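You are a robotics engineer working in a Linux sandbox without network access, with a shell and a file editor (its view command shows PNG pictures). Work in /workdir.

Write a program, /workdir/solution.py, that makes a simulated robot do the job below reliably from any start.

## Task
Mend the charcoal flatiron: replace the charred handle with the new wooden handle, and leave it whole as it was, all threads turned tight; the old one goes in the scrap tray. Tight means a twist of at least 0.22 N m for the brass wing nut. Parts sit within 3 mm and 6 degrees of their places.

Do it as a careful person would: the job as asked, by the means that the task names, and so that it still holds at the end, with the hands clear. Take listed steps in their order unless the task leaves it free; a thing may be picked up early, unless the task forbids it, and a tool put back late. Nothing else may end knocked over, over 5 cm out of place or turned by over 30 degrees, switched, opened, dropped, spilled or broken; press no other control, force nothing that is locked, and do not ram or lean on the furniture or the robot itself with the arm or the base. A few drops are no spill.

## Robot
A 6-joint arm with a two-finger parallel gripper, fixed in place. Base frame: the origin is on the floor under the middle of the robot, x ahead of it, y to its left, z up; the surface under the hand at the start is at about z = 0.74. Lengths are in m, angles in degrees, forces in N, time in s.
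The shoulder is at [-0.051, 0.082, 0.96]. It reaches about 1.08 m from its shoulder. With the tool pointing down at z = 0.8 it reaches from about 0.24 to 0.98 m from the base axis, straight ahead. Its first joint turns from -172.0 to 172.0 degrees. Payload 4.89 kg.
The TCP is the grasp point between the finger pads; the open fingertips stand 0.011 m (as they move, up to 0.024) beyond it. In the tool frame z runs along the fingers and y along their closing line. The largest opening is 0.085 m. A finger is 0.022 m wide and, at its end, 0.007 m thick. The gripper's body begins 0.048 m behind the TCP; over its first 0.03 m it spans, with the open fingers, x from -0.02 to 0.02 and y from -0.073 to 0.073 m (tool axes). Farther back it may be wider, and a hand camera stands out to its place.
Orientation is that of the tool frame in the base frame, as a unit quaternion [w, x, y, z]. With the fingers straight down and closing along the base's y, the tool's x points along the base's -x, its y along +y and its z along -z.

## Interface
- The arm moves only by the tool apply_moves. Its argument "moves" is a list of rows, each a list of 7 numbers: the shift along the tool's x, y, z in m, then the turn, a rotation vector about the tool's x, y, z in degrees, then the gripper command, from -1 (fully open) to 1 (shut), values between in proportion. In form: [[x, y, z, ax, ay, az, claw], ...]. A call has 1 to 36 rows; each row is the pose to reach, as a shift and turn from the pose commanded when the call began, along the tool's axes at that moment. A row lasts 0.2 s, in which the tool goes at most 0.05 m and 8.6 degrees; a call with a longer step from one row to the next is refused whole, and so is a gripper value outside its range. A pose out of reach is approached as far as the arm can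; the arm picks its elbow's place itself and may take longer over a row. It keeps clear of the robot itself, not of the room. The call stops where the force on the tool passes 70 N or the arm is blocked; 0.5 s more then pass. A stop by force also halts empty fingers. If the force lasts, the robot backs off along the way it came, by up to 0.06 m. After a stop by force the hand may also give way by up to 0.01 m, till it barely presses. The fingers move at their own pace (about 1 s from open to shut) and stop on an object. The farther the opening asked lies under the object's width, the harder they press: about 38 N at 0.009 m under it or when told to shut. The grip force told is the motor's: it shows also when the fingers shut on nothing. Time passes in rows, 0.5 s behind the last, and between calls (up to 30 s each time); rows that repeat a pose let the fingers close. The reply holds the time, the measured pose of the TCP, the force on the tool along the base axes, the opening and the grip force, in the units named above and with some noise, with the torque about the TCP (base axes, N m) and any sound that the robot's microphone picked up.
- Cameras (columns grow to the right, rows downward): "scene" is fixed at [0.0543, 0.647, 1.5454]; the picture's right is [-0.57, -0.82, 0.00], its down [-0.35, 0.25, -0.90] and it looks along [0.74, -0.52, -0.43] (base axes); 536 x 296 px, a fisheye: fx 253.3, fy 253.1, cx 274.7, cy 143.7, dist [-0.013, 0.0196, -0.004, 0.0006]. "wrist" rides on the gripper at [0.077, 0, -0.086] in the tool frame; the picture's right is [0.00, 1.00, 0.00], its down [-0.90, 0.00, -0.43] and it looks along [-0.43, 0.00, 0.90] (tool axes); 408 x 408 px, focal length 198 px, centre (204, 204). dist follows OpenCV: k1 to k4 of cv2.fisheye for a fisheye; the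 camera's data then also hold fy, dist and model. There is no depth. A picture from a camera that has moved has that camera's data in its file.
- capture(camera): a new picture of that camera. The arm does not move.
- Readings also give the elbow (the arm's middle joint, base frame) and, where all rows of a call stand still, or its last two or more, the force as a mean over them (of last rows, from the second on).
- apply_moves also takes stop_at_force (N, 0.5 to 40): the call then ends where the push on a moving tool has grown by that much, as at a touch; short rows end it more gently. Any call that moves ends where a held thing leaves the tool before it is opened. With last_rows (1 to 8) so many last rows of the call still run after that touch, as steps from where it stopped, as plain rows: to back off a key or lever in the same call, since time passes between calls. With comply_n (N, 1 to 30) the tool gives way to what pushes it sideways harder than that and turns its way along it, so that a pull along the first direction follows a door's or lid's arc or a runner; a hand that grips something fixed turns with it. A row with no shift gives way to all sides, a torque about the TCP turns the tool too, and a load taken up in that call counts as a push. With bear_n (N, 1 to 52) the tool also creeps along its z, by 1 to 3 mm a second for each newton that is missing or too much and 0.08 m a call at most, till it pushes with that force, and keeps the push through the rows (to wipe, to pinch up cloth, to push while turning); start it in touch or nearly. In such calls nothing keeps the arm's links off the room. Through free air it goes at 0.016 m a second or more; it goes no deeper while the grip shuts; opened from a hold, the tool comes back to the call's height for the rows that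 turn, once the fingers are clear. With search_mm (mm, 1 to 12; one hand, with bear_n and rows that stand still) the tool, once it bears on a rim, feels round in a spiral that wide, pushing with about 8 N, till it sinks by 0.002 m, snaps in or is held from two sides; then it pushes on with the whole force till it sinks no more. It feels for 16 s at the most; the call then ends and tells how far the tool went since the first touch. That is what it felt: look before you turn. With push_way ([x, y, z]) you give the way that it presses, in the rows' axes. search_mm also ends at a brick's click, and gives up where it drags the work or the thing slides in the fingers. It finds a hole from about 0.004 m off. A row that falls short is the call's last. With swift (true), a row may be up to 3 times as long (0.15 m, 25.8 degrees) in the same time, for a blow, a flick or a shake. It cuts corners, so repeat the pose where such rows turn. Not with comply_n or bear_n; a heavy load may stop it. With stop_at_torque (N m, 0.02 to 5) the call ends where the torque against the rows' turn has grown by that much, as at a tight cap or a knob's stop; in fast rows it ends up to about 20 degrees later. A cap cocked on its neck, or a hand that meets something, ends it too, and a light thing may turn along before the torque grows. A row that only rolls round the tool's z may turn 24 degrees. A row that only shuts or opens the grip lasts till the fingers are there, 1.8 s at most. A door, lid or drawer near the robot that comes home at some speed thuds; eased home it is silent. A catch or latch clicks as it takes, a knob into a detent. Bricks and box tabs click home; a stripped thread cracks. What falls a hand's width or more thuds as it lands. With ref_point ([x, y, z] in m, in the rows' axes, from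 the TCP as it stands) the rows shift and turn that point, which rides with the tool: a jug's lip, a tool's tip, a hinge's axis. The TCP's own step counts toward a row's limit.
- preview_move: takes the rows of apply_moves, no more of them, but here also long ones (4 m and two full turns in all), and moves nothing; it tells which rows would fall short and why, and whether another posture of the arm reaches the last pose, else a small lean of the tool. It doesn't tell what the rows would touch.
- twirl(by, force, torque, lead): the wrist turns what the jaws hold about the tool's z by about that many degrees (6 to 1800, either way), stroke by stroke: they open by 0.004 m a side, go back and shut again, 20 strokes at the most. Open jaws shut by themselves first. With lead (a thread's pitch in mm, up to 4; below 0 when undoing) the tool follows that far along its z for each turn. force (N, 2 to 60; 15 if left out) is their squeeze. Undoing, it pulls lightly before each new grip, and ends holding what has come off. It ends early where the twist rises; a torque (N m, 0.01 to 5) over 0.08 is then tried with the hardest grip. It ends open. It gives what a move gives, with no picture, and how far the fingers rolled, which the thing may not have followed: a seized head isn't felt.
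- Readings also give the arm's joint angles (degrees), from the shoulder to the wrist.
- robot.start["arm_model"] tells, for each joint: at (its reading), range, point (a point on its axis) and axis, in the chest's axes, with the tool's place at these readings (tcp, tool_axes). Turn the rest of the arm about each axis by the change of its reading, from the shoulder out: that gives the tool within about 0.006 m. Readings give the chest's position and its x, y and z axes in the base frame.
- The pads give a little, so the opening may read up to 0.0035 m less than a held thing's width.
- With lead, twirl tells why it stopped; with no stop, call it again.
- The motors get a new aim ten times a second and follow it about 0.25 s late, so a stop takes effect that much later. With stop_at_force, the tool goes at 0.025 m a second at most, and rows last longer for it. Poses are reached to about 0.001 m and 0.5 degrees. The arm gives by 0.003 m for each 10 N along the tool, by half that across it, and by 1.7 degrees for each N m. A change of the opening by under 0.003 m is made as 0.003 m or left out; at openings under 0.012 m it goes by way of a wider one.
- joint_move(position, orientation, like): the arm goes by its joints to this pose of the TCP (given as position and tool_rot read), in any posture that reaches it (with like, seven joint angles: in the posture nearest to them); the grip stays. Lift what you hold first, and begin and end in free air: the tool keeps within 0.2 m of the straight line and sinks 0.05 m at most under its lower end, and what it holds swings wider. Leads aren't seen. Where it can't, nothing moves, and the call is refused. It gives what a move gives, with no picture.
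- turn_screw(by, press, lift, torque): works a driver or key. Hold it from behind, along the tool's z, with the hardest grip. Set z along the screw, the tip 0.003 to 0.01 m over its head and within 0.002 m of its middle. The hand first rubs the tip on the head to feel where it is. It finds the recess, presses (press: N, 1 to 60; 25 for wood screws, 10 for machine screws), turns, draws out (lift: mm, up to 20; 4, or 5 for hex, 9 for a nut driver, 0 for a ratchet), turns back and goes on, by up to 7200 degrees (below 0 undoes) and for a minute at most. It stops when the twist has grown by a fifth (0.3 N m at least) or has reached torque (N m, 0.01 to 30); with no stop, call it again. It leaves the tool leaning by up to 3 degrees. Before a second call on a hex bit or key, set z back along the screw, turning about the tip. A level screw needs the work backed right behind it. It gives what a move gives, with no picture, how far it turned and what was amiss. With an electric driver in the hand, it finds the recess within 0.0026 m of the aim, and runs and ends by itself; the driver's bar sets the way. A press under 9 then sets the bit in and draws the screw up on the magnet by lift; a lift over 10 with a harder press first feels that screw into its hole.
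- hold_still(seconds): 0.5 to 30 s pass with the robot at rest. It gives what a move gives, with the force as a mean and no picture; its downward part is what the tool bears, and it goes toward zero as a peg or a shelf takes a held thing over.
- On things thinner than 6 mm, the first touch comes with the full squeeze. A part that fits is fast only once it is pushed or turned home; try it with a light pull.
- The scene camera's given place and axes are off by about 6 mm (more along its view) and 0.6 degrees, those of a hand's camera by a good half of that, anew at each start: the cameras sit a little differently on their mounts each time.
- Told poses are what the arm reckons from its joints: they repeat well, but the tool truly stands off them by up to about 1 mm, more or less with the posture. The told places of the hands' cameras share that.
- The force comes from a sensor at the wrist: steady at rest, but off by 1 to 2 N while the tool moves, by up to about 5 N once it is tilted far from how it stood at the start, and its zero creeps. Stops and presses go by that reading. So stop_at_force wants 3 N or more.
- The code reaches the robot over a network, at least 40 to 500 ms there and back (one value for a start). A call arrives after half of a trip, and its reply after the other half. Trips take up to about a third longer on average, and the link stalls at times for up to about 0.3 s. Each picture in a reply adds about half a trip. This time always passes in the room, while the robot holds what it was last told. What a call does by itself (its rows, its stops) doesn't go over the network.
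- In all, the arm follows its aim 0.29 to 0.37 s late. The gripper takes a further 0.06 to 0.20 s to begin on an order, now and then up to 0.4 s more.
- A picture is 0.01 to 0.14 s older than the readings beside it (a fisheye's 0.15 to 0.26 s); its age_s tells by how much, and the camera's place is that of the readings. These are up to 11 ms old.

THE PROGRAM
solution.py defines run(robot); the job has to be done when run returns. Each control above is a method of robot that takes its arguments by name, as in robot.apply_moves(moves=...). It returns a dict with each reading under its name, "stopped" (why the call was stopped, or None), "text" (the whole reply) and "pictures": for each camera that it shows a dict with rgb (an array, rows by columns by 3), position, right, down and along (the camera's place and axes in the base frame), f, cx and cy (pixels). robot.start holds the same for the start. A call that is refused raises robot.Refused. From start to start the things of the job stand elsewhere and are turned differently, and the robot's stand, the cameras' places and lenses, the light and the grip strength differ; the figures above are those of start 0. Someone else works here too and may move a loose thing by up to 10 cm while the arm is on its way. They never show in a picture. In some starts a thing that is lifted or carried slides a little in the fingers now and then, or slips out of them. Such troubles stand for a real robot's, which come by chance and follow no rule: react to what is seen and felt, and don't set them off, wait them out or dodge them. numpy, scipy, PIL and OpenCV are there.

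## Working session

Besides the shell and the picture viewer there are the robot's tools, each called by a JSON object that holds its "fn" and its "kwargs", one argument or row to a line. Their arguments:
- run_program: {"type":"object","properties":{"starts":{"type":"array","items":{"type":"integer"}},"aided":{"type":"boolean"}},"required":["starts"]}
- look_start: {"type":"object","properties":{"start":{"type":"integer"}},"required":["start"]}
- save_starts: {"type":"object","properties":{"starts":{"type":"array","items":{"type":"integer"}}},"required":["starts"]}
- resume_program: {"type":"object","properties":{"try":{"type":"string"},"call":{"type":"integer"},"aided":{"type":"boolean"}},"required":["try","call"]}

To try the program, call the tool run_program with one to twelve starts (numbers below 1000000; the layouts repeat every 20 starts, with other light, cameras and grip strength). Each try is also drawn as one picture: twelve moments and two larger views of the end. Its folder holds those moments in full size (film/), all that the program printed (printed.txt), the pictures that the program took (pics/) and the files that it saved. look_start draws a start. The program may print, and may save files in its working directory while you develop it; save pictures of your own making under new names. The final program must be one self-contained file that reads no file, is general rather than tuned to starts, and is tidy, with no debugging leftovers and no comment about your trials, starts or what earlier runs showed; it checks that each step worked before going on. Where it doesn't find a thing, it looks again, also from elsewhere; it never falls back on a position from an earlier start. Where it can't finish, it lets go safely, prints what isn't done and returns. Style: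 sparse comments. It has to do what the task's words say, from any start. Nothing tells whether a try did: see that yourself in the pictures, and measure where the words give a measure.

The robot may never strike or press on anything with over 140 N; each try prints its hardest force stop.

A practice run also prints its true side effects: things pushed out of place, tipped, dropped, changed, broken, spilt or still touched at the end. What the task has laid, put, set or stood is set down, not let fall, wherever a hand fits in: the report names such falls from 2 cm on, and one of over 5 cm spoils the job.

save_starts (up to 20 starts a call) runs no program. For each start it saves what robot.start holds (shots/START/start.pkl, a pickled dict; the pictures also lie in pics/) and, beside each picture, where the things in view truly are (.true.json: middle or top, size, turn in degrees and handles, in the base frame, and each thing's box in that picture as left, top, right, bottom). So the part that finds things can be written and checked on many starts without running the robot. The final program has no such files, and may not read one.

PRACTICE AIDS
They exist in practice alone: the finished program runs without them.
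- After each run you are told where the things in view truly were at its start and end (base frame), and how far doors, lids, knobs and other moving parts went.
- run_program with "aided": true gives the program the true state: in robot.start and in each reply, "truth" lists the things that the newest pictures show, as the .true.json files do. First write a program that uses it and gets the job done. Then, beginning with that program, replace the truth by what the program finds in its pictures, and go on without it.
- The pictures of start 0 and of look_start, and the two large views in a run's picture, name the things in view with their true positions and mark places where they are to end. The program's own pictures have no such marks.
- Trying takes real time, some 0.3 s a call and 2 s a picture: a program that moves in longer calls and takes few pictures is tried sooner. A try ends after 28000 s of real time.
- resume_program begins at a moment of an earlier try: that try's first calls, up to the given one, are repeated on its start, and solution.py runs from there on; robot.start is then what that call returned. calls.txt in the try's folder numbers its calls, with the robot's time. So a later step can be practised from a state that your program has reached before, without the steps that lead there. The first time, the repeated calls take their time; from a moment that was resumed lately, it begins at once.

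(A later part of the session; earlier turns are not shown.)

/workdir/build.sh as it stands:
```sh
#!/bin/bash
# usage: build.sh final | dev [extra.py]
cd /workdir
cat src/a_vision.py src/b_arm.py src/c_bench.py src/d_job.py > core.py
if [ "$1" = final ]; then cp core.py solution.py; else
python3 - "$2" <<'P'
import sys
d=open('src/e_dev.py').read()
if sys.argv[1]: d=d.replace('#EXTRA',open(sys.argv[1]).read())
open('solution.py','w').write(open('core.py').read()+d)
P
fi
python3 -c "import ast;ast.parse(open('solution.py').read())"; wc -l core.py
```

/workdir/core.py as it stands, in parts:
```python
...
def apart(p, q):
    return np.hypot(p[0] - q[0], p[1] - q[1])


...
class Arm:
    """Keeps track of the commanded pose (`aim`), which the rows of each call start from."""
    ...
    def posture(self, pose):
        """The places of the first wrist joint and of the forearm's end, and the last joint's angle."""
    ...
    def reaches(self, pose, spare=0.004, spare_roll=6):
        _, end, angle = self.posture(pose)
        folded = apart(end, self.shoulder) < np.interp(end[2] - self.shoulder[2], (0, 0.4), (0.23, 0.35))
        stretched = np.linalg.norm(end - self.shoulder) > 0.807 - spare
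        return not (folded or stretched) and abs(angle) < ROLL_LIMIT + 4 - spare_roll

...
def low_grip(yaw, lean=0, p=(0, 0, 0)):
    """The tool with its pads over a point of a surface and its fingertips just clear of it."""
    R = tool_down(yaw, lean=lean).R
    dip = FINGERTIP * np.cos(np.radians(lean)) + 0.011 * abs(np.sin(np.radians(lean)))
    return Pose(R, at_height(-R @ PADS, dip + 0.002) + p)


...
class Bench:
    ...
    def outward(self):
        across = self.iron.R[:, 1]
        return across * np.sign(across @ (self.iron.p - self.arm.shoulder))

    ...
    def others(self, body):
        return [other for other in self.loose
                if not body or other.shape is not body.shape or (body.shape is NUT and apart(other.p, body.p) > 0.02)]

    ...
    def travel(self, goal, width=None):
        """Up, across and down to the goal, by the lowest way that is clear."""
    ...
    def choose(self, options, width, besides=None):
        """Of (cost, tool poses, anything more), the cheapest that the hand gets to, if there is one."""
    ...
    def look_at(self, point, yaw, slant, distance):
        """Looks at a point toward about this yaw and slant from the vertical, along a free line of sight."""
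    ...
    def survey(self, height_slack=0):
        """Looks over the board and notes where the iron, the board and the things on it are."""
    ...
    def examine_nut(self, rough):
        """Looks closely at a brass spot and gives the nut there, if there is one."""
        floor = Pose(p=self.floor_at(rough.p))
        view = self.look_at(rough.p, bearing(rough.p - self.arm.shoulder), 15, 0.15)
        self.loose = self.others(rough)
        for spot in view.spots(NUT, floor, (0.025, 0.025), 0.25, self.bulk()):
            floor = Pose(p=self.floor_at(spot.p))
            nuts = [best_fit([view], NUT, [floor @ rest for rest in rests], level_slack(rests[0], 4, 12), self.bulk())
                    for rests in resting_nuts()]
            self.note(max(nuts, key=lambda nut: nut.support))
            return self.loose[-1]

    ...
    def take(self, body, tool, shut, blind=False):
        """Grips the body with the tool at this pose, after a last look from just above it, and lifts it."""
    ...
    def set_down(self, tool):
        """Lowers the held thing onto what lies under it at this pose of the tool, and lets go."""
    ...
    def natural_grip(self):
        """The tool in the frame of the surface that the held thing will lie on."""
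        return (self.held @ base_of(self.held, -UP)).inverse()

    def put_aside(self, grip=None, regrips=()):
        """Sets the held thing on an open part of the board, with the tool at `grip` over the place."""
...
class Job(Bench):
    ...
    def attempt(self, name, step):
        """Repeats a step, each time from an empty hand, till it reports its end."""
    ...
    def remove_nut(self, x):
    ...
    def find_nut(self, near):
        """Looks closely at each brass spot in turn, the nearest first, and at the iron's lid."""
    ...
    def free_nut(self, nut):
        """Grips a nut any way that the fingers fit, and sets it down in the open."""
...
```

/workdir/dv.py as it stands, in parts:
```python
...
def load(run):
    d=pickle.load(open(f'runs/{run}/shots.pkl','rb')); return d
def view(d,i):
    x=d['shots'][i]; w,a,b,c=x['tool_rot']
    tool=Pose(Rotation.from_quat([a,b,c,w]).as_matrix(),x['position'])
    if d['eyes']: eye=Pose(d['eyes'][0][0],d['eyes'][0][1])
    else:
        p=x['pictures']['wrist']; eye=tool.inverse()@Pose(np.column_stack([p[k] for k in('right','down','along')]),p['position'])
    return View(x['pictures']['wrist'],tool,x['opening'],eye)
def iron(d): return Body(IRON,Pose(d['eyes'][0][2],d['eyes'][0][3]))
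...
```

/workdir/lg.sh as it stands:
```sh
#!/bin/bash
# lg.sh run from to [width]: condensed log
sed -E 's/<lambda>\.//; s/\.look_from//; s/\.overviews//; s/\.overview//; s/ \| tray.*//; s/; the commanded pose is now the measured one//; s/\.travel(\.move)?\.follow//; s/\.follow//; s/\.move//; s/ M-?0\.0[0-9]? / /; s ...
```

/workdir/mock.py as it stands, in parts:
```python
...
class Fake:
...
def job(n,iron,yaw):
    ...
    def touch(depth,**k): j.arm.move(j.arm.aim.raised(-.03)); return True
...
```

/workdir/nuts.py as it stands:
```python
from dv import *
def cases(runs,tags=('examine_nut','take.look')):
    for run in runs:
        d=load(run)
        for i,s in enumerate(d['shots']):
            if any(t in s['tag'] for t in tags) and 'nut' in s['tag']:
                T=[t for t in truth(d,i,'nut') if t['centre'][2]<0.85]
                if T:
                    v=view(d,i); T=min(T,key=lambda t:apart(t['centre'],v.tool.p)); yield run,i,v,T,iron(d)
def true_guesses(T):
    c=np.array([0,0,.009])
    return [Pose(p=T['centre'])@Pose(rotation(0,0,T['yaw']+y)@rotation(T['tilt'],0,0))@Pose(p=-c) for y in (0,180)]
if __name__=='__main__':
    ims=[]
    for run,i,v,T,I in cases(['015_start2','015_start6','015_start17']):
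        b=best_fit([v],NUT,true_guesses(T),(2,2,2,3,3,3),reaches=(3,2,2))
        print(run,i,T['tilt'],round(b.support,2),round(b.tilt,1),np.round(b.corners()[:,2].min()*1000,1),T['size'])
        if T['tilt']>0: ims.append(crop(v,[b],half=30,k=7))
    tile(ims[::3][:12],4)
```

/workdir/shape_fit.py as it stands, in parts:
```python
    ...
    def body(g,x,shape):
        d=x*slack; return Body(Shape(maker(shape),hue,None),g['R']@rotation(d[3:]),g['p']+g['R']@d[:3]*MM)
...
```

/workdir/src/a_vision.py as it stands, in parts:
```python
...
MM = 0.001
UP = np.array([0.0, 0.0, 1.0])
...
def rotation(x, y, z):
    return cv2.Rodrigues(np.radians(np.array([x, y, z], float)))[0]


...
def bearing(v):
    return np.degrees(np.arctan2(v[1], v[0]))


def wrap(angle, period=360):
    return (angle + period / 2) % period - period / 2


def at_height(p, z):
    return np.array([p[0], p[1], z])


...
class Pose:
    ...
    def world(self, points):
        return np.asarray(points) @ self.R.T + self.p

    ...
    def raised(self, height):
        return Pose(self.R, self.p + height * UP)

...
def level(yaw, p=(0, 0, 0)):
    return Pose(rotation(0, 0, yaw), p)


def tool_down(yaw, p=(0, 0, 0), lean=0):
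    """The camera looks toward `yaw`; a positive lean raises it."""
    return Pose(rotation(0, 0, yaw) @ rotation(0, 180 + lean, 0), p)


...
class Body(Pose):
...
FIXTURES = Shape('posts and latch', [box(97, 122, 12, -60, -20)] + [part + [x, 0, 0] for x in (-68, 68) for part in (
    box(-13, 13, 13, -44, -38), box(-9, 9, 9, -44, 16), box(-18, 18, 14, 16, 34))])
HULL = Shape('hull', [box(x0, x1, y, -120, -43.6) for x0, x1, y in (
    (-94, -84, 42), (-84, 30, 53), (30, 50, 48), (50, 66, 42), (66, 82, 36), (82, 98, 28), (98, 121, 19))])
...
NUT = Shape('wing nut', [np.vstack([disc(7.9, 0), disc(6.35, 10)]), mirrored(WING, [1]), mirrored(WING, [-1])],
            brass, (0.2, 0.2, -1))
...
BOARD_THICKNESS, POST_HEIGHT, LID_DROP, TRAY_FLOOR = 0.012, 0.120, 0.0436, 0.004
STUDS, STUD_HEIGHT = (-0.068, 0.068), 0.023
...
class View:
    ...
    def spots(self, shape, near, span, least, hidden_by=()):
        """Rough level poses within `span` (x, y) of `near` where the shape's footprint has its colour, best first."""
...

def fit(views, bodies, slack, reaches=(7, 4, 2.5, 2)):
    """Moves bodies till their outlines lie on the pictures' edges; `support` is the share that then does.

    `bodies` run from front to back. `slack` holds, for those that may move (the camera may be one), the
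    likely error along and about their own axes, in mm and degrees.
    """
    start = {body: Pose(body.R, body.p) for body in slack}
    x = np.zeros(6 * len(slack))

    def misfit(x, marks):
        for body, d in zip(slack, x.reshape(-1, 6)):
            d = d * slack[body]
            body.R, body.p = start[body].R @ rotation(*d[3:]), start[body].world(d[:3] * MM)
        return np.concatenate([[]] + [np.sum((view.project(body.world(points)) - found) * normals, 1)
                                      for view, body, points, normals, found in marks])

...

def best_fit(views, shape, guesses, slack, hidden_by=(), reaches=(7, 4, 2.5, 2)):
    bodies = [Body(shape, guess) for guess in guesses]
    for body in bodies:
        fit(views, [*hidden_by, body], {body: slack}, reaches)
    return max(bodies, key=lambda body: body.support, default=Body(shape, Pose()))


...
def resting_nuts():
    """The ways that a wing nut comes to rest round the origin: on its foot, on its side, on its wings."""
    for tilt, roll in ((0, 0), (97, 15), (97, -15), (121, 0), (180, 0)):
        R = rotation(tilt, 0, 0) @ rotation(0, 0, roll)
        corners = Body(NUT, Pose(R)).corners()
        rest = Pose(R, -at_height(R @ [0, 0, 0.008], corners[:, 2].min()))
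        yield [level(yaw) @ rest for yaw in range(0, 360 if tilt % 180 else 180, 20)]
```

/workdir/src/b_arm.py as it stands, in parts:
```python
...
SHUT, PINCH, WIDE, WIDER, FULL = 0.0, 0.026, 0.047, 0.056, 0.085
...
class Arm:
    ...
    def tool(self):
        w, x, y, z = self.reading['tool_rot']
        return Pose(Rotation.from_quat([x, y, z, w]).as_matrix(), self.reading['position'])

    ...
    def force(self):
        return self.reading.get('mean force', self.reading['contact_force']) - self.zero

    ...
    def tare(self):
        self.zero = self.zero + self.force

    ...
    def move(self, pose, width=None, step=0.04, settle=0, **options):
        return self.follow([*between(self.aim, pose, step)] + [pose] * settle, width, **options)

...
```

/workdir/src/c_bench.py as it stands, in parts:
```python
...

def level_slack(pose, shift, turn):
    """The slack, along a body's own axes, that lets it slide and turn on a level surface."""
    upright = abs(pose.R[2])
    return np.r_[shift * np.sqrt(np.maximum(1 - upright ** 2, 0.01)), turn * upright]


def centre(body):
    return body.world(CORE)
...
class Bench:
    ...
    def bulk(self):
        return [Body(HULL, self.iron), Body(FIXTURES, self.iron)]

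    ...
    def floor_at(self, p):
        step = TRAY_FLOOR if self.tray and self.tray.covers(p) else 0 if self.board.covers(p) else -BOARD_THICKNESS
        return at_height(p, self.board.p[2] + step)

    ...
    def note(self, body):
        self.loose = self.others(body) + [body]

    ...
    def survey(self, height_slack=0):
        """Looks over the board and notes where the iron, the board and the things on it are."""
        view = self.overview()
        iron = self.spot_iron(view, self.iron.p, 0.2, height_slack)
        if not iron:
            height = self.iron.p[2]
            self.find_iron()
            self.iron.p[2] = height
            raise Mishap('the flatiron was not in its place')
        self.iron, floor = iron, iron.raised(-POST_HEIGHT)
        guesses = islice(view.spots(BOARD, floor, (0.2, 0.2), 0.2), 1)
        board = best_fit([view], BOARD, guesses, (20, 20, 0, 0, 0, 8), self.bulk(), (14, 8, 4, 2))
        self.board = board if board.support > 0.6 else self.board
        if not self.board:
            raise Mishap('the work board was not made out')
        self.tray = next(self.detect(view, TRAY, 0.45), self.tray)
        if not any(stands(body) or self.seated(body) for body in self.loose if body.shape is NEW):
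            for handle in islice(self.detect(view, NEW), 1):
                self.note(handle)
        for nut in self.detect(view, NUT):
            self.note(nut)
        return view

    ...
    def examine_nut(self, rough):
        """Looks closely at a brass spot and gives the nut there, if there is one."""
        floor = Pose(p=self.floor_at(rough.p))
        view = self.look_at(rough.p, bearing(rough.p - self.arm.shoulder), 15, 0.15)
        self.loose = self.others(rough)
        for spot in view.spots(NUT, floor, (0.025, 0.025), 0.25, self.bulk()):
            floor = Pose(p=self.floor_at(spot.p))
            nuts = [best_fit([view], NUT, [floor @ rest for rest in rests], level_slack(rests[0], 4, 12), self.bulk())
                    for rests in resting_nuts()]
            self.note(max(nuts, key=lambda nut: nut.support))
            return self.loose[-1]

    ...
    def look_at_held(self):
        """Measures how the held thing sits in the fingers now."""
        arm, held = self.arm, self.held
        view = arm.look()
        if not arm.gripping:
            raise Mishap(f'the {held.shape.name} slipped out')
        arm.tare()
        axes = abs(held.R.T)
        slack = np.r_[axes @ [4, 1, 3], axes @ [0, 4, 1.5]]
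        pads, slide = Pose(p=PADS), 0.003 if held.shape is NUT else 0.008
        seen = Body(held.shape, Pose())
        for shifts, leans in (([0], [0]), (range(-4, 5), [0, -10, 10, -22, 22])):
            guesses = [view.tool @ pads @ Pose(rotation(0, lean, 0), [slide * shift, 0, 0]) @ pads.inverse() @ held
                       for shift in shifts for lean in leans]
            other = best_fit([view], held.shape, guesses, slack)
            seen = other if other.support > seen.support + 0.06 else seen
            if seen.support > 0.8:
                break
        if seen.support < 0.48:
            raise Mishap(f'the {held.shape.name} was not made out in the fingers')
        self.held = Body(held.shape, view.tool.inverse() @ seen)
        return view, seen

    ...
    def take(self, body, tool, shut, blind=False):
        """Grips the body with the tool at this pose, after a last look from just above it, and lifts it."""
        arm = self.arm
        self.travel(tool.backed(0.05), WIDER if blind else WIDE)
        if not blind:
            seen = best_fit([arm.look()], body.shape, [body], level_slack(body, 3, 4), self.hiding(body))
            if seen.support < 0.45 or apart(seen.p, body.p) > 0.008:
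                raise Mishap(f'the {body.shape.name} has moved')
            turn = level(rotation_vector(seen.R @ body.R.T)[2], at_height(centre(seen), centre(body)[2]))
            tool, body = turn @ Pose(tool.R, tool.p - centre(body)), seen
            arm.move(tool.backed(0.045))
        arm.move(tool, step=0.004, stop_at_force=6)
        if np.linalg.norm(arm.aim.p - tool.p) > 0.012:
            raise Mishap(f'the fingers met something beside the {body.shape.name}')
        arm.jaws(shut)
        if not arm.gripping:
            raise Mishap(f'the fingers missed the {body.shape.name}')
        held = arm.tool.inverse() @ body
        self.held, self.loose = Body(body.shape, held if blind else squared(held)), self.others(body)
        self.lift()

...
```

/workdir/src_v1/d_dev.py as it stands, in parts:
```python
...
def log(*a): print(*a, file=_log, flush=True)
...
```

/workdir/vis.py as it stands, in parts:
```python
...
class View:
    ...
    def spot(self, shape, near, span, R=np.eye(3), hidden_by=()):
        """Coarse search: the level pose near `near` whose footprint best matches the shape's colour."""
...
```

```bash
cd /workdir && cat > ed.py <<'E'
def sub(f,a,b,n=1):
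    s=open(f).read(); assert s.count(a)>=1,(f,a); assert n==0 or s.count(a)==n,(f,a,s.count(a)); open(f,'w').write(s.replace(a,b))
A,B,C,D='src/a_vision.py','src/b_arm.py','src/c_bench.py','src/d_job.py'
E
python3 - <<'E'
from ed import *
sub(A,"def fit(views, bodies, slack, reaches=(7, 4, 2.5, 2)):","def fit(views, bodies, slack, reaches=(7, 4, 2.5, 2), axes=np.eye(3)):")
sub(A,"likely error along and about their own axes, in mm and degrees.","likely error along and about the axes, in mm and degrees.")
sub(A,"body.R, body.p = start[body].R @ rotation(*d[3:]), start[body].world(d[:3] * MM)","body.R, body.p = rotation(*axes @ d[3:]) @ start[body].R, start[body].p + axes @ d[:3] * MM")
sub(A,"hidden_by=(), reaches=(7, 4, 2.5, 2)):\n    bodies","hidden_by=(), **options):\n    bodies")
sub(A,"{body: slack}, reaches)","{body: slack}, **options)")
sub(C,"self.bulk(), (14, 8, 4, 2))","self.bulk(), reaches=(14, 8, 4, 2))")
sub(C,'''def level_slack(pose, shift, turn):
    """The slack, along a body's own axes, that lets it slide and turn on a level surface."""
    upright = abs(pose.R[2])
    return np.r_[shift * np.sqrt(np.maximum(1 - upright ** 2, 0.01)), turn * upright]


''','')
sub(C,'''            floor = Pose(p=self.floor_at(spot.p))
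            nuts = [best_fit([view], NUT, [floor @ rest for rest in rests], level_slack(rests[0], 4, 12), self.bulk())
                    for rests in resting_nuts()]
            self.note(max(nuts, key=lambda nut: nut.support))
''','''            guesses = [Pose(p=self.floor_at(spot.p)) @ rest for rest in resting_nuts()]
            self.note(best_fit([view], NUT, guesses, (4, 4, 0.3, 0, 0, 12), self.bulk()))
''')
sub(A,"        yield [level(yaw) @ rest for yaw in range(0, 360 if tilt % 180 else 180, 20)]","        yield from (level(yaw) @ rest for yaw in range(0, 360 if tilt % 180 else 180, 20))")
sub(C,"level_slack(body, 3, 4)","(3, 3, 0.3, 0, 0, 4)")
sub(C,'''        axes = abs(held.R.T)
        slack = np.r_[axes @ [4, 1, 3], axes @ [0, 4, 1.5]]
''','')
sub(C,"other = best_fit([view], held.shape, guesses, slack)","other = best_fit([view], held.shape, guesses, (4, 1, 3, 0, 4, 1.5), axes=view.tool.R)")
E
./build.sh dev
cat > t9.py <<'E'
from nuts import *
import time
R=list(resting_nuts()); G=[R[:9],R[9:27],R[27:45],R[45:63],R[63:]]
for run,i,v,T,I in cases(['015_start2','015_start6','015_start17'],('examine_nut',)):
    z=0.752 if T['centre'][2]>0.754 else 0.74
    sp=next(v.spots(NUT,Pose(p=at_height(T['centre'],z)),(.025,.025),.25),None)
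    if not sp: print(run,i,'no spot'); continue
    fl=Pose(p=sp.p); bulk=[Body(HULL,I),Body(FIXTURES,I)]
    N=[best_fit([v],NUT,[fl@r for r in rests],(4,4,.3,0,0,12),bulk) for rests in G]
    b=max(N,key=lambda n:n.support)
    print(run[4:],i,T['tilt'],[round(float(n.support),2) for n in N],round(b.tilt),np.round((b.world([0,0,.0093])-T['centre'])*1000,1),round(wrap(b.yaw-T['yaw'],180)))
E
python3 t9.py
```

```text
1319 core.py
start2 13 0 [0.82, 0.27, 0.28, 0.31, 0.41] 0 [ 0.1 -0.2  0.3] -1
start2 18 0 [0.79, 0.27, 0.31, 0.33, 0.42] 0 [-0.1 -0.7  0.3] -1
start2 23 97 [0.38, 0.62, 0.57, 0.67, 0.35] 121 [ 0.8 -1.1 -0.6] -3
start2 26 97 [0.36, 0.5, 0.61, 0.46, 0.26] 97 [ 0.3 -0.4  0.2] -3
start2 30 0 [0.81, 0.36, 0.3, 0.35, 0.4] 0 [ 0.3 -0.6  0.3] -1
start2 35 97 [0.26, 0.54, 0.76, 0.56, 0.31] 97 [ 0.1 -0.7  0.2] -1
start2 38 180 [0.49, 0.25, 0.27, 0.36, 0.55] 180 [ 0.4 -0.   0.3] -2
start2 41 180 [0.31, 0.28, 0.28, 0.42, 0.71] 180 [ 0.3 -0.2  0.3] 0
start2 44 180 [0.32, 0.27, 0.29, 0.39, 0.8] 180 [-0.2 -0.6  0.3] 0
start2 47 180 [0.29, 0.23, 0.28, 0.43, 0.71] 180 [ 0.4 -1.   0.3] -2
start2 50 180 [0.34, 0.31, 0.29, 0.41, 0.71] 180 [ 0.3 -0.   0.3] -1
start6 13 0 [0.84, 0.49, 0.53, 0.67, 0.31] 0 [-0.2 -0.4  0.3] -2
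start6 16 0 [0.74, 0.27, 0.24, 0.3, 0.39] 0 [ 0.4 -0.9  0.3] 0
start6 23 118 [0.34, 0.48, 0.44, 0.75, 0.38] 121 [ 0.2 -1.2  0.4] 1
start6 28 121 [0.28, 0.45, 0.57, 0.72, 0.42] 121 [ 0.2 -0.2  0.4] 1
start6 33 121 [0.25, 0.52, 0.54, 0.65, 0.38] 121 [ 0.4 -0.6  0.4] 1
start6 38 97 [0.3, 0.52, 0.65, 0.53, 0.31] 97 [-0.1 -0.3  0.2] 4
start6 41 97 [0.36, 0.64, 0.68, 0.38, 0.25] 97 [-0.8 -0.5  0.2] 0
start6 45 97 [0.32, 0.64, 0.7, 0.47, 0.27] 97 [-0.5  0.2  0.2] 0
start6 49 97 [0.29, 0.62, 0.7, 0.5, 0.27] 97 [-0.3  0.2  0.2] 1
start6 53 97 [0.32, 0.6, 0.69, 0.46, 0.27] 97 [-0.2  0.2  0.2] 1
start6 57 97 [0.32, 0.64, 0.71, 0.46, 0.3] 97 [-0.3 -0.1  0.2] 0
start6 61 97 [0.32, 0.58, 0.67, 0.45, 0.27] 97 [-0.6  0.   0.2] 0
start17 13 0 [0.73, 0.31, 0.25, 0.35, 0.34] 0 [ 0.1 -1.   0.3] 0
start17 18 97 [0.42, 0.61, 0.53, 0.45, 0.42] 97 [ 0.4 -1.2  0.2] 1
start17 21 97 [0.36, 0.87, 0.56, 0.49, 0.33] 97 [ 0.4 -0.8  0.2] 0
start17 24 97 [0.38, 0.67, 0.62, 0.47, 0.3] 97 [-0.7 -0.9  0.1] 0
start17 27 97 [0.41, 0.55, 0.49, 0.51, 0.35] 97 [ 0.3 -1.   0.2] -1
start17 31 97 [0.38, 0.59, 0.46, 0.48, 0.31] 97 [ 1.3 -0.4  0.2] 2
start17 34 0 [0.7, 0.37, 0.32, 0.35, 0.37] 0 [ 0.1 -0.8  0.3] -1
start17 37 0 [0.78, 0.28, 0.31, 0.34, 0.34] 0 [ 0.7 -0.7  0.3] 0
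start17 42 121 [0.42, 0.43, 0.41, 0.82, 0.45] 121 [0.6 0.1 0.4] -2
start17 45 121 [0.37, 0.43, 0.44, 0.74, 0.47] 121 [ 0.1 -0.5  0.4] 3
```

```bash
cd /workdir && python3 - <<'E'
from ed import *
sub(C,'''        floor = Pose(p=self.floor_at(rough.p))
        view = self.look_at(rough.p, bearing(rough.p - self.arm.shoulder), 15, 0.15)
        self.loose = self.others(rough)
        for spot in view.spots(NUT, floor, (0.025, 0.025), 0.25, self.bulk()):
            guesses = [Pose(p=self.floor_at(spot.p)) @ rest for rest in resting_nuts()]
            self.note(best_fit([view], NUT, guesses, (4, 4, 0.3, 0, 0, 12), self.bulk()))
''','''        away = bearing(rough.p - self.arm.shoulder)
        views = [self.look_at(rough.p, away - 40, 25, 0.15)]
        self.loose = self.others(rough)
        for spot in views[0].spots(NUT, Pose(p=self.floor_at(rough.p)), (0.025, 0.025), 0.25, self.bulk()):
            views.append(self.look_at(spot.p, away + 40, 25, 0.15))
            guesses = [Pose(p=self.floor_at(spot.p)) @ rest for rest in resting_nuts()]
            self.note(best_fit(views, NUT, guesses, (4, 4, 0.3, 0, 0, 12), self.bulk()))
''')
E
cat > x_grip.py <<'E'
def main(job):
    arm = job.arm
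    seed = int(arm.robot.start['pictures']['wrist']['rgb'].sum()); rng = np.random.default_rng(seed)
    job.attempt('find', job.find_iron); job.attempt('cal', job.calibrate)
    if seed % 3 == 0:
        p = job.iron.world([0.1, 0, -POST_HEIGHT]) - 0.1 * job.outward(); yaw = bearing(job.outward())
        job.travel(tool_down(yaw + 90, p + 0.05 * UP), 0.035)
        for w, lean in ((0.0, 0), (0.02, 0), (0.035, 0), (0.047, 0), (0.06, 0), (0.035, -12)):
            arm.move(tool_down(yaw + 90, p + 0.034 * UP, lean), w, settle=5); arm.tare(); arm.touch(0.025, step=MM)
            log('==== TIP', w, arm.opening, lean, round((arm.tool.p[2] - 0.752) * 1000, 2), arm.force[2]); arm.move(arm.aim.raised(0.01))
    job.attempt('rm', lambda: job.remove_nut(STUDS[1]))
    state = {'lid': seed % 2}
    def step():
        if arm.reading['t'] > 640: raise SystemError
        rough = [b for b in job.loose if b.shape is NUT]
        nut = job.examine_nut(rough[-1]) if rough else None
        nut = nut or job.find_nut(job.iron.p)
        if nut.tilt < 45:
            best = job.choose([(0, [nut @ level(y) @ low_grip(90, 55, [0, 0, 0.001])]) for y in (0, 180)], WIDE, nut)
            job.take(nut, best[0][0], PINCH); job.put_aside(low_grip(0, -25)); return True
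        lean, sink = [(0, 2), (0, 3.5), (0, 5), (-12, 2), (-12, 3.5), (-12, 5)][rng.integers(6)]
        tips = job.floor_at(nut.world([0, 0, 0.010])) - sink * MM * UP
        yaw = nut.yaw + 90 * np.sign(nut.R[:, 1] @ UP + 1e-3)
        best = job.choose([(0, [low_grip(yaw, lean, tips)])], WIDE, nut)
        if not best: job.free_nut(nut); return True
        try: job.take(nut, best[0][0], PINCH)
        finally: log('==== TRIAL', round(nut.tilt), lean, sink, arm.opening, arm.gripping)
        if arm.reading['t'] > 480 and state['lid']:
            x, y = [(0.02, 0.035), (-0.03, -0.035), (0.0, 0.0), (0.075, 0.022), (-0.07, 0.032)][rng.integers(5)]
            g = job.natural_grip()
            for x, y in ((x, y), (0.02, 0.038), (0.02, -0.038)):
                opts = [(rng.random(), [job.iron @ level(a, [x, y, -LID_DROP + 0.001]) @ g]) for a in range(0, 360, 15)]
                if best := job.choose(opts, WIDE): break
            job.set_down(best[0][0]); job.survey()
            for a in (0, 90, 180, 270): job.look_at(job.iron.world([0.01, 0, -LID_DROP]), job.iron.yaw + a, 20, 0.2)
            raise SystemError
        job.set_down(arm.aim.raised(-0.03)); return True
    with suppress(SystemError):
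        while job.attempt('test', step): pass
E
./build.sh dev x_grip.py; python3 mock.py 4 2>&1 | tail -5
```

```text
1320 core.py
1 wall cpu 0.7 sim 0 MISHAP the fingers do not fit round the wing nut [('cha', [-229, 5, -116], 0), ('new', [0, 0, 0], 0)]
1 wall cpu 1.2 sim 22  [('cha', [-229, 5, -116], 0), ('new', [0, 0, 0], 0), ('win', [199, -90, -120], 0)]
1 under cpu 0.9 sim 25  [('cha', [-229, 5, -116], 0), ('new', [0, 0, 0], 0), ('win', [199, -90, -120], 0)]
1 heel cpu 1.3 sim 28  [('cha', [-229, 5, -116], 0), ('new', [0, 0, 0], 0), ('win', [199, -90, -120], 0)]
1 right cpu 0.6 sim 24  [('cha', [-229, 5, -116], 0), ('new', [0, 0, 0], 0), ('win', [199, -90, -120], 0), ('win', [296, -24, -114], 25)]
```

{"fn": "run_program", "kwargs": {
  "starts": [20,21,23,25,28,31,33,34],
  "aided": true
}}

```text
start 20: the program ran to its end; ended at 27 s after 30 calls; force stops 0; side effects: none; picture: runs/017_start20/film.png
truly, at the start (base frame, m): new wooden handle middle [0.13, 0.685, 0.762], turned 159.0 degrees; brass wing nut middle [0.358, 0.655, 0.897], turned 0.0 degrees; brass wing nut middle [0.494, 0.655, 0.897], turned 0.0 degrees; charred handle middle [0.426, 0.655, 0.882], turned 0.0 degrees; scrap top [0.655, 0.65, 0.756], turned 0.0 degrees
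truly, at the end (base frame, m): new wooden handle middle [0.13, 0.685, 0.762], turned 159.0 degrees; brass wing nut middle [0.358, 0.655, 0.897], turned 0.0 degrees; brass wing nut middle [0.494, 0.655, 0.897], turned 0.0 degrees; charred handle middle [0.426, 0.655, 0.882], turned 0.0 degrees; scrap top [0.655, 0.65, 0.756], turned 0.0 degrees
While find: there is no clear way for the hand
While find: there is no clear way for the hand
While find: there is no clear way for the hand
While find: there is no clear way for the hand
While find: there is no clear way for the hand
While find: there is no clear way for the hand
While find: there is no clear way for the hand
While find: there is no clear way for the hand
While find: there is no clear way for the hand
While find: there is no clear way for the hand
Traceback (most recent call last):
  File "solution.py", line 1368, in wrapped
    try: return f(self, *a, **k)
                ~^^^^^^^^^^^^^^^
  File "solution.py", line 795, in calibrate
    views = [self.survey(height_slack=20)]
             ~~~~~~~~~~~^^^^^^^^^^^^^^^^^
  File "solution.py", line 1368, in wrapped
    try: return f(self, *a, **k)
                ~^^^^^^^^^^^^^^^
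  File "solution.py", line 755, in survey
    view = self.overview()
  File "solution.py", line 750, in overview
    outward = self.outward()
  File "solution.py", line 614, in outward
    across = self.iron.R[:, 1]
             ^^^^^^^^^^^
AttributeError: 'NoneType' object has no attribute 'R'

During handling of the above exception, another exception occurred:

Traceback (most recent call last):
  File "solution.py", line 1420, in run
    try: main(Job(r))
         ~~~~^^^^^^^^
  File "solution.py", line 1381, in main
    job.attempt('find', job.find_iron); job.attempt('cal', job.calibrate)
                                        ~~~~~~~~~~~^^^^^^^^^^^^^^^^^^^^^^
  File "solution.py", line 1023, in attempt
    if step():
       ~~~~^^
  File "solution.py", line 1372, in wrapped
    if name == 'calibrate': log('      eye', self.arm.eye.R.tolist(), self.arm.eye.p.tolist()); _eyes.append((self.arm.eye.R, self.arm.eye.p, self.iron.R, self.iron.p.copy()))
                                                                                                                                              ^^^^^^^^^^^
AttributeError: 'NoneType' object has no attribute 'R'
t 27.2

start 21: the program ran to its end; ended at 277 s after 114 calls; force stops 0; side effects: none; picture: runs/017_start21/film.png
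truly, at the start (base frame, m): new wooden handle middle [0.143, -0.736, 0.762], turned -45.0 degrees; brass wing nut middle [0.308, -0.645, 0.897], turned 0.0 degrees; charred handle middle [0.376, -0.645, 0.882], turned 0.0 degrees; scrap top [0.605, -0.65, 0.756], turned 0.0 degrees
truly, at the end (base frame, m): new wooden handle middle [0.143, -0.736, 0.762], turned -45.0 degrees; brass wing nut middle [0.18, -0.555, 0.761], turned 32.0 degrees; charred handle middle [0.376, -0.645, 0.882], turned 0.0 degrees; scrap top [0.605, -0.65, 0.756], turned 0.0 degrees; charcoal flatiron middle [0.362, -0.645, 0.823], turned 0.0 degrees; teal work board middle [0.37, -0.655, 0.746], turned 0.0 degrees
While rm: the held thing slipped out
While test: the fingers met something beside the wing nut
While test: there is no clear way for the hand
While test: there is no clear way for the hand
While test: there is no clear way for the hand
While test: there is no clear way for the hand
While test: there is no clear way for the hand
While test: there is no clear way for the hand
While test: there is no clear way for the hand
While test: there is no clear way for the hand
While test: there is no clear way for the hand
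t 277.3

start 23: the program ran to its end; ended at 640 s after 282 calls; force stops 0; side effects: none; picture: runs/017_start23/film.png
truly, at the start (base frame, m): new wooden handle middle [0.118, 0.757, 0.762], turned -125.0 degrees; brass wing nut middle [0.308, 0.655, 0.897], turned 0.0 degrees; charred handle middle [0.376, 0.655, 0.882], turned 0.0 degrees; scrap top [0.605, 0.65, 0.756], turned 0.0 degrees
truly, at the end (base frame, m): new wooden handle middle [0.118, 0.757, 0.762], turned -125.0 degrees; brass wing nut middle [0.153, 0.543, 0.758], turned 27.0 degrees; charred handle middle [0.376, 0.655, 0.882], turned 0.0 degrees; scrap top [0.605, 0.65, 0.756], turned 0.0 degrees; charcoal flatiron middle [0.363, 0.655, 0.823], turned 0.0 degrees; teal work board middle [0.37, 0.645, 0.746], turned 0.0 degrees
t 640.3

start 25: the program ran to its end; ended at 483 s after 231 calls; force stops 0; side effects: ci nut is still touched; picture: runs/017_start25/film.png
truly, at the start (base frame, m): new wooden handle middle [0.069, 0.74, 0.762], turned -135.0 degrees; brass wing nut middle [0.258, 0.755, 0.897], turned 0.0 degrees; brass wing nut middle [0.394, 0.755, 0.897], turned 0.0 degrees; charred handle middle [0.326, 0.755, 0.882], turned 0.0 degrees; scrap top [0.555, 0.75, 0.756], turned 0.0 degrees; charcoal flatiron middle [0.313, 0.755, 0.823], turned 0.0 degrees
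truly, at the end (base frame, m): new wooden handle middle [0.069, 0.74, 0.762], turned -135.0 degrees; brass wing nut middle [0.15, 0.647, 0.788], turned 34.0 degrees; brass wing nut middle [0.394, 0.755, 0.897], turned 0.0 degrees; charred handle middle [0.326, 0.755, 0.882], turned 0.0 degrees; scrap top [0.555, 0.75, 0.756], turned 0.0 degrees; teal work board middle [0.32, 0.745, 0.746], turned 0.0 degrees; charcoal flatiron middle [0.313, 0.755, 0.823], turned 0.0 degrees; scrap tray middle [0.555, 0.75, 0.764], turned 0.0 degrees
While test: stopped in row 3: the held thing left the tool; the commanded pose is now the measured one
While test: the wing nut has moved
While test: the wing nut has moved
While test: the wing nut has moved
Traceback (most recent call last):
  File "solution.py", line 1420, in run
    try: main(Job(r))
         ~~~~^^^^^^^^
  File "solution.py", line 1416, in main
    while job.attempt('test', step): pass
          ~~~~~~~~~~~^^^^^^^^^^^^^^
  File "solution.py", line 1023, in attempt
    if step():
       ~~~~^^
  File "solution.py", line 1411, in step
    job.set_down(best[0][0]); job.survey()
                 ~~~~^^^
TypeError: 'NoneType' object is not subscriptable
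t 483.2

start 28: the program ran to its end; ended at 28 s after 30 calls; force stops 0; side effects: none; picture: runs/017_start28/film.png
truly, at the start (base frame, m): new wooden handle middle [0.597, 0.046, 0.762], turned 40.0 degrees; brass wing nut middle [0.645, 0.308, 0.897], turned 90.0 degrees; charred handle middle [0.645, 0.376, 0.882], turned 90.0 degrees; scrap top [0.65, 0.605, 0.756], turned 90.0 degrees; charcoal flatiron middle [0.645, 0.362, 0.823], turned 90.0 degrees
truly, at the end (base frame, m): new wooden handle middle [0.597, 0.046, 0.762], turned 40.0 degrees; brass wing nut middle [0.645, 0.308, 0.897], turned 90.0 degrees; charred handle middle [0.645, 0.376, 0.882], turned 90.0 degrees; scrap top [0.65, 0.605, 0.756], turned 90.0 degrees; charcoal flatiron middle [0.645, 0.362, 0.823], turned 90.0 degrees
While find: there is no clear way for the hand
While find: there is no clear way for the hand
While find: there is no clear way for the hand
While find: there is no clear way for the hand
While find: there is no clear way for the hand
While find: there is no clear way for the hand
While find: there is no clear way for the hand
While find: there is no clear way for the hand
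While find: there is no clear way for the hand
While find: there is no clear way for the hand
Traceback (most recent call last):
  File "solution.py", line 1368, in wrapped
    try: return f(self, *a, **k)
                ~^^^^^^^^^^^^^^^
  File "solution.py", line 795, in calibrate
    views = [self.survey(height_slack=20)]
             ~~~~~~~~~~~^^^^^^^^^^^^^^^^^
  File "solution.py", line 1368, in wrapped
    try: return f(self, *a, **k)
                ~^^^^^^^^^^^^^^^
  File "solution.py", line 755, in survey
    view = self.overview()
  File "solution.py", line 750, in overview
    outward = self.outward()
  File "solution.py", line 614, in outward
    across = self.iron.R[:, 1]
             ^^^^^^^^^^^
AttributeError: 'NoneType' object has no attribute 'R'

During handling of the above exception, another exception occurred:

Traceback (most recent call last):
  File "solution.py", line 1420, in run
    try: main(Job(r))
         ~~~~^^^^^^^^
  File "solution.py", line 1381, in main
    job.attempt('find', job.find_iron); job.attempt('cal', job.calibrate)
                                        ~~~~~~~~~~~^^^^^^^^^^^^^^^^^^^^^^
  File "solution.py", line 1023, in attempt
    if step():
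       ~~~~^^
  File "solution.py", line 1372, in wrapped
    if name == 'calibrate': log('      eye', self.arm.eye.R.tolist(), self.arm.eye.p.tolist()); _eyes.append((self.arm.eye.R, self.arm.eye.p, self.iron.R, self.iron.p.copy()))
                                                                                                                                              ^^^^^^^^^^^
AttributeError: 'NoneType' object has no attribute 'R'
t 28.3

start 31: the program ran to its end; ended at 656 s after 329 calls; force stops 0; side effects: none; picture: runs/017_start31/film.png
truly, at the start (base frame, m): new wooden handle middle [0.012, 0.747, 0.762], turned 50.0 degrees; brass wing nut middle [0.208, 0.705, 0.897], turned 0.0 degrees; brass wing nut middle [0.344, 0.705, 0.897], turned 0.0 degrees; charred handle middle [0.276, 0.705, 0.882], turned 0.0 degrees; scrap top [0.505, 0.7, 0.756], turned 0.0 degrees; charcoal flatiron middle [0.263, 0.705, 0.823], turned 0.0 degrees
truly, at the end (base frame, m): new wooden handle middle [0.012, 0.747, 0.762], turned 50.0 degrees; brass wing nut middle [0.139, 0.593, 0.759], turned 76.0 degrees; charred handle middle [0.276, 0.705, 0.882], turned 0.0 degrees; scrap top [0.505, 0.7, 0.756], turned 0.0 degrees; charcoal flatiron middle [0.263, 0.705, 0.823], turned 0.0 degrees; teal work board middle [0.27, 0.695, 0.746], turned 0.0 degrees; scrap tray middle [0.505, 0.7, 0.764], turned 0.0 degrees
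While rm: stopped in row 11: the held thing left the tool; the commanded pose is now the measured one
While test: stopped in row 3: the held thing left the tool; the commanded pose is now the measured one
While test: stopped in row 3: the held thing left the tool; the commanded pose is now the measured one
While test: stopped in row 3: the held thing left the tool; the commanded pose is now the measured one
While test: stopped in row 2: the held thing left the tool; the commanded pose is now the measured one
While test: stopped in row 3: the held thing left the tool; the commanded pose is now the measured one
While test: the wing nut has moved
While test: the fingers missed the wing nut
t 656.1

start 33: the program ran to its end; ended at 662 s after 319 calls; force stops 0; side effects: none; picture: runs/017_start33/film.png
truly, at the start (base frame, m): new wooden handle middle [0.098, 0.683, 0.762], turned 28.0 degrees; brass wing nut middle [0.308, 0.655, 0.897], turned 0.0 degrees; brass wing nut middle [0.444, 0.655, 0.897], turned 0.0 degrees; charred handle middle [0.376, 0.655, 0.882], turned 0.0 degrees; scrap top [0.605, 0.65, 0.756], turned 0.0 degrees
truly, at the end (base frame, m): new wooden handle middle [0.098, 0.683, 0.762], turned 28.0 degrees; brass wing nut middle [0.16, 0.543, 0.758], turned 35.0 degrees; brass wing nut middle [0.444, 0.655, 0.897], turned 0.0 degrees; charred handle middle [0.376, 0.655, 0.882], turned 0.0 degrees; scrap top [0.605, 0.65, 0.756], turned 0.0 degrees; charcoal flatiron middle [0.363, 0.655, 0.823], turned 0.0 degrees; teal work board middle [0.37, 0.645, 0.746], turned 0.0 degrees; form column middle [0.22, 0.443, 0.403], turned 0.0 degrees
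t 662.1

start 34: the program ran to its end; ended at 26 s after 30 calls; force stops 0; side effects: none; picture: runs/017_start34/film.png
truly, at the start (base frame, m): new wooden handle middle [0.103, 0.769, 0.762], turned 12.0 degrees; charred handle middle [0.376, 0.705, 0.882], turned 0.0 degrees; scrap top [0.605, 0.7, 0.756], turned 0.0 degrees
truly, at the end (base frame, m): new wooden handle middle [0.103, 0.769, 0.762], turned 12.0 degrees; charred handle middle [0.376, 0.705, 0.882], turned 0.0 degrees; scrap top [0.605, 0.7, 0.756], turned 0.0 degrees
While find: there is no clear way for the hand
While find: there is no clear way for the hand
While find: there is no clear way for the hand
While find: there is no clear way for the hand
While find: there is no clear way for the hand
While find: there is no clear way for the hand
While find: there is no clear way for the hand
While find: there is no clear way for the hand
While find: there is no clear way for the hand
While find: there is no clear way for the hand
Traceback (most recent call last):
  File "solution.py", line 1368, in wrapped
    try: return f(self, *a, **k)
                ~^^^^^^^^^^^^^^^
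  File "solution.py", line 795, in calibrate
    views = [self.survey(height_slack=20)]
             ~~~~~~~~~~~^^^^^^^^^^^^^^^^^
  File "solution.py", line 1368, in wrapped
    try: return f(self, *a, **k)
                ~^^^^^^^^^^^^^^^
  File "solution.py", line 755, in survey
    view = self.overview()
  File "solution.py", line 750, in overview
    outward = self.outward()
  File "solution.py", line 614, in outward
    across = self.iron.R[:, 1]
             ^^^^^^^^^^^
AttributeError: 'NoneType' object has no attribute 'R'

During handling of the above exception, another exception occurred:

Traceback (most recent call last):
  File "solution.py", line 1420, in run
    try: main(Job(r))
         ~~~~^^^^^^^^
  File "solution.py", line 1381, in main
    job.attempt('find', job.find_iron); job.attempt('cal', job.calibrate)
                                        ~~~~~~~~~~~^^^^^^^^^^^^^^^^^^^^^^
  File "solution.py", line 1023, in attempt
    if step():
       ~~~~^^
  File "solution.py", line 1372, in wrapped
    if name == 'calibrate': log('      eye', self.arm.eye.R.tolist(), self.arm.eye.p.tolist()); _eyes.append((self.arm.eye.R, self.arm.eye.p, self.iron.R, self.iron.p.copy()))
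                                                                                                                                              ^^^^^^^^^^^
AttributeError: 'NoneType' object has no attribute 'R'
t 25.7
```

```bash
cd /workdir && head -5 runs/017_start20/log.txt | cut -c1-200; head -4 runs/017_start28/log.txt | cut -c1-200; grep -n -B12 -m1 "no clear way" runs/017_start21/log.txt | cut -c1-200; grep -h "==== T" runs/017_start*/log.txt | sort | cut -c1-60
cat > t8.py <<'E'
from core import *
import pickle,glob
class R: pass
for f in sorted(glob.glob('shots/*/start.pkl'))[:40]:
    r=R(); r.start=pickle.load(open(f,'rb')); a=Arm(r); j,e,ang=a.posture(a.aim)
    print(f.split('/')[1],a.aim.p.round(2),round(apart(e,a.shoulder),2),round(e[2]-.96,2),round(bearing(e-a.shoulder)),a.reaches(a.aim,0,0),r.start['joint angles'][1],end=' | ')
E
python3 t8.py
```

```text
#2 SHOT 0 find_iron.look
!!!! MISHAP find_iron there is no clear way for the hand
#3 t3 withdraw.jaws p[ 454.2  118.8 1187.8] y0.0 l0.1 j-2 F[-0.1  0.   0. ] M0.0 o85.3 g0
#5 SHOT 1 find_iron.look
!!!! MISHAP find_iron there is no clear way for the hand
#2 SHOT 0 find_iron.look
!!!! MISHAP find_iron there is no clear way for the hand
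#3 t3 withdraw.jaws p[ 370.2  252.1 1110.8] y0.0 l0.1 j20 F[0. 0. 0.] M0.0 o85.1 g0
#5 SHOT 1 find_iron.look
==== TIP 0.0 0.0 0 23.7 2.59
==== TIP 0.02 0.0198 0 24.0 3.75
==== TIP 0.035 0.0349 -12 24.8 3.52
==== TIP 0.035 0.0349 0 22.8 3.16
==== TIP 0.047 0.0474 0 21.5 3.11
==== TIP 0.06 0.0602 0 19.0 2.89
==== TRIAL 121 -12 2 0.0356 True
==== TRIAL 121 -12 3.5 0.026 False
==== TRIAL 121 -12 3.5 0.0356 True
==== TRIAL 121 -12 3.5 0.0356 True
==== TRIAL 121 -12 3.5 0.0356 True
==== TRIAL 121 -12 3.5 0.0356 True
==== TRIAL 121 -12 3.5 0.0356 True
==== TRIAL 121 -12 5 0.0356 True
==== TRIAL 121 -12 5 0.0356 True
==== TRIAL 121 -12 5 0.0356 True
==== TRIAL 121 -12 5 0.0356 True
==== TRIAL 121 -12 5 0.0356 True
==== TRIAL 121 -12 5 0.0472 False
==== TRIAL 121 0 2 0.0356 True
==== TRIAL 121 0 2 0.0356 True
==== TRIAL 121 0 3.5 0.0352 True
==== TRIAL 121 0 3.5 0.0356 True
==== TRIAL 121 0 3.5 0.0356 True
==== TRIAL 121 0 5 0.0356 True
==== TRIAL 121 0 5 0.0356 True
==== TRIAL 121 0 5 0.0356 True
==== TRIAL 121 0 5 0.0356 True
==== TRIAL 121 0 5 0.0356 True
==== TRIAL 97 -12 2 0.0256 False
==== TRIAL 97 -12 3.5 0.0244 False
==== TRIAL 97 -12 3.5 0.0259 False
==== TRIAL 97 -12 3.5 0.0268 False
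==== TRIAL 97 -12 3.5 0.0276 False
==== TRIAL 97 -12 3.5 0.0467 False
==== TRIAL 97 -12 3.5 0.0467 False
==== TRIAL 97 -12 3.5 0.0467 False
==== TRIAL 97 -12 5 0.0272 False
==== TRIAL 97 -12 5 0.0348 True
==== TRIAL 97 -12 5 0.0348 True
==== TRIAL 97 0 2 0.0352 True
==== TRIAL 97 0 3.5 0.0352 True
==== TRIAL 97 0 3.5 0.0352 True
==== TRIAL 97 0 3.5 0.0352 True
==== TRIAL 97 0 5 0.0352 True
==== TRIAL 97 0 5 0.0356 True
0 [0.26 0.5  1.15] 0.42 0.43 53 True 3.5 | 1 [ 0.5  -0.25  1.16] 0.39 0.45 -45 True -0.2 | 10 [0.03 0.49 1.15] 0.37 0.43 78 True -3.0 | 11 [0.44 0.19 1.13] 0.3 0.41 9 False -12.0 | 12 [0.1  0.46 1.19] 0.35 0.47 69 False -5.8 | 13 [0.43 0.2  1.14] 0.3 0.42 10 False -12.8 | 14 [0.38 0.24 1.09] 0.28 0.37 18 False -15.6 | 15 [0.4  0.17 1.09] 0.26 0.37 7 False -18.1 | 16 [0.51 0.18 1.12] 0.36 0.4 5 True -3.7 | 17 [0.22 0.52 1.18] 0.42 0.47 59 True 4.5 | 18 [0.17 0.41 1.1 ] 0.3 0.39 56 False -12.3 | 19 [0.35 0.28 1.15] 0.27 0.43 24 False -16.1 | 2 [0.31 0.34 1.17] 0.3 0.45 35 False -11.7 | 3 [0.23 0.54 1.12] 0.45 0.4 59 True 8.2 | 4 [0.06 0.45 1.18] 0.33 0.46 72 False -8.4 | 5 [0.53 0.32 1.14] 0.46 0.43 21 True 8.9 | 6 [0.28 0.42 1.1 ] 0.35 0.38 46 True -5.3 | 7 [0.08 0.61 1.09] 0.49 0.37 76 True 14.0 | 8 [0.41 0.38 1.18] 0.4 0.46 32 True 1.4 | 9 [0.11 0.54 1.16] 0.43 0.44 71 True 4.6 | 
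```

```bash
cd /workdir && wc -l runs/017_start21/log.txt; ./lg.sh 017_start21 72 130 170 | grep -v SHOT | head -50
```

```text
117 runs/017_start21/log.txt
72:#71 t191 put_aside.set_down p[178.8 -555.6 809.3] y-59.5 l1.5 j-32 F[0.3 -0.4 0.6] o35.7 g23
73:#72 t194 set_down.touch p[178.9 -555.8 793.6] y-59.5 l1.5 j-32 F[0.8 -0.4 1.5] o26.9 g1 stopped in row 9: the held thing left the tool
74:!!!! MISHAP remove_nut the held thing slipped out
75:#73 t196 withdraw.jaws p[178.8 -555.8 793.7] y-59.5 l1.5 j-32 F[0.7 -0.2 0.4] o46.7 g0
76:#74 t199 withdraw p[180. -557.3 843.5] y-59.5 l1.5 j-32 F[0.2 -0.5 -0.3] o46.7 g0
77:#75 t203 remove_nut.survey p[376.8 -614.8 1039.5] y-90.1 l0.3 j16 F[0.1 -0.1 -0.1] o85.1 g0
81:#78 t209 remove_nut.look_at_stud p[308.5 -644.2 941.8] y-90.1 l0.2 j10 F[1.1 -0.1 0.3] o47.1 g0
84: fit wing nut p[308.5 -645. 886.1] y-172.0 t0.0 s0.09 TRUE d[-135.5 -0. -1.6] y0.0 t0
85:#81 t212 remove_nut p[308.5 -644.5 961.6] y-90.1 l0.3 j10 F[0.4 -0.3 -0.4] o47.1 g0
86:#82 t216 remove_nut p[308.8 -645.2 961.9] y179.7 l0.1 j100 F[0.2 -0.1 0.1] o47.1 g0
87:#83 t217 remove_nut p[308.8 -645.3 941.8] y179.7 l0.0 j100 F[0.4 -0.3 0.3] o47.1 g0
89: fit wing nut p[308.6 -645.1 891.1] y-70.8 t0.0 s0.17 TRUE d[-1.354e+02 -1.000e-01 3.400e+00] y0.0 t0
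90:#86 t225 examine_nut.look_at p[176.1 -571.3 836.8] y-117.4 l5.0 j26 F[0.1 -0.1 0.4] o85.1 g0
91:#87 t226 examine_nut.look_at p[176. -571. 817.1] y-117.4 l5.0 j26 F[0.4 -0.5 0.8] o85.1 g0
93:#90 t232 examine_nut.look_at p[199.3 -565.7 816.5] y-37.6 l5.0 j-53 F[0. -0.6 0. ] o85.1 g0
95: fit wing nut p[180.2 -555.1 751.6] y33.4 t0.0 s0.65 TRUE d[0.2 -0.1 -0.1] y32.0 t0
96:#93 t241 take p[168.1 -530.5 809.7] y-164.9 l1.6 j73 F[0.5 -0.7 0.4] o47.1 g0
97:#94 t245 take p[151.2 -510.6 805.8] y123.5 l36.8 j134 F[-1.3 0.9 -0.3] o47.1 g0 out of reach, approached as far as the arm can: row 15 (row 15: the arm would meet the 
99: fit wing nut p[180.1 -556.4 751.6] y31.6 t0.0 s0.84 TRUE d[0.1 -1.4 -0.1] y32.0 t0
100:#97 t248 take p[151.2 -510.5 805.8] y123.3 l37.5 j134 F[-1.3 0.7 0.2] o47.1 g0 out of reach, approached as far as the arm can: row 1 (row 1: the arm would meet the ro
101:#98 t251 take p[164.1 -529.9 775.8] y123.4 l37.4 j137 F[-1.2 1.6 1.6] o47.1 g0 stopped in row 12: force
102:#99 t253 withdraw.jaws p[164. -529.9 775.8] y123.4 l37.5 j137 F[-0.8 1. 0.9] o47.1 g0
103:#100 t256 withdraw p[151.7 -511. 805. ] y123.4 l37.4 j134 F[-1. 0.7 -0.2] o47.1 g0 out of reach, approached as far as the arm can: row 9 (row 9: the arm would meet th
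104:#101 t258 withdraw.jaws p[151.7 -511. 805.1] y123.4 l37.4 j134 F[-0.8 0.7 -0.3] o47.1 g0
105:#102 t259 withdraw p[151.7 -511. 805.1] y123.4 l37.4 j134 F[-0.9 0.7 -0.3] o47.1 g0 out of reach, approached as far as the arm can: row 1 (row 1: the arm would meet t
106:#103 t260 withdraw.jaws p[151.7 -511. 805.1] y123.4 l37.4 j134 F[-0.8 0.8 -0.3] o47.1 g0
107:#104 t262 withdraw p[151.7 -511. 805.1] y123.4 l37.4 j134 F[-0.7 0.6 -0.3] o47.1 g0 out of reach, approached as far as the arm can: row 1 (row 1: the arm would meet t
108:#105 t263 withdraw.jaws p[151.7 -511. 805.1] y123.4 l37.4 j134 F[-0.8 0.7 -0.3] o47.1 g0
109:#106 t264 withdraw p[151.7 -511. 805.1] y123.4 l37.4 j134 F[-0.8 0.8 -0.2] o47.1 g0 out of reach, approached as far as the arm can: row 1 (row 1: the arm would meet t
110:#107 t266 withdraw.jaws p[151.7 -511. 805.1] y123.4 l37.4 j134 F[-0.9 0.7 -0.3] o47.1 g0
111:#108 t268 withdraw p[151.7 -511. 805.1] y123.4 l37.4 j134 F[-0.8 0.7 -0.4] o47.1 g0 out of reach, approached as far as the arm can: row 1 (row 1: the arm would meet t
112:#109 t269 withdraw.jaws p[151.7 -511. 805.1] y123.4 l37.4 j134 F[-0.9 0.7 -0.4] o47.1 g0
113:#110 t270 withdraw p[151.7 -511. 805.1] y123.4 l37.4 j134 F[-1. 0.6 -0.5] o47.1 g0 out of reach, approached as far as the arm can: row 1 (row 1: the arm would meet th
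114:#111 t272 withdraw.jaws p[151.7 -511. 805.1] y123.4 l37.4 j134 F[-0.9 0.7 -0.4] o47.1 g0
115:#112 t274 withdraw.jaws p[151.7 -511. 805.1] y123.4 l37.4 j134 F[-0.9 0.8 -0.5] o47.1 g0
116:#113 t276 withdraw.jaws p[151.7 -511. 805.1] y123.4 l37.4 j134 F[-0.9 0.8 -0.4] o47.1 g0
117:#114 t277 withdraw.jaws p[151.7 -511. 805.1] y123.4 l37.4 j134 F[-0.8 0.8 -0.5] o47.1 g0
```

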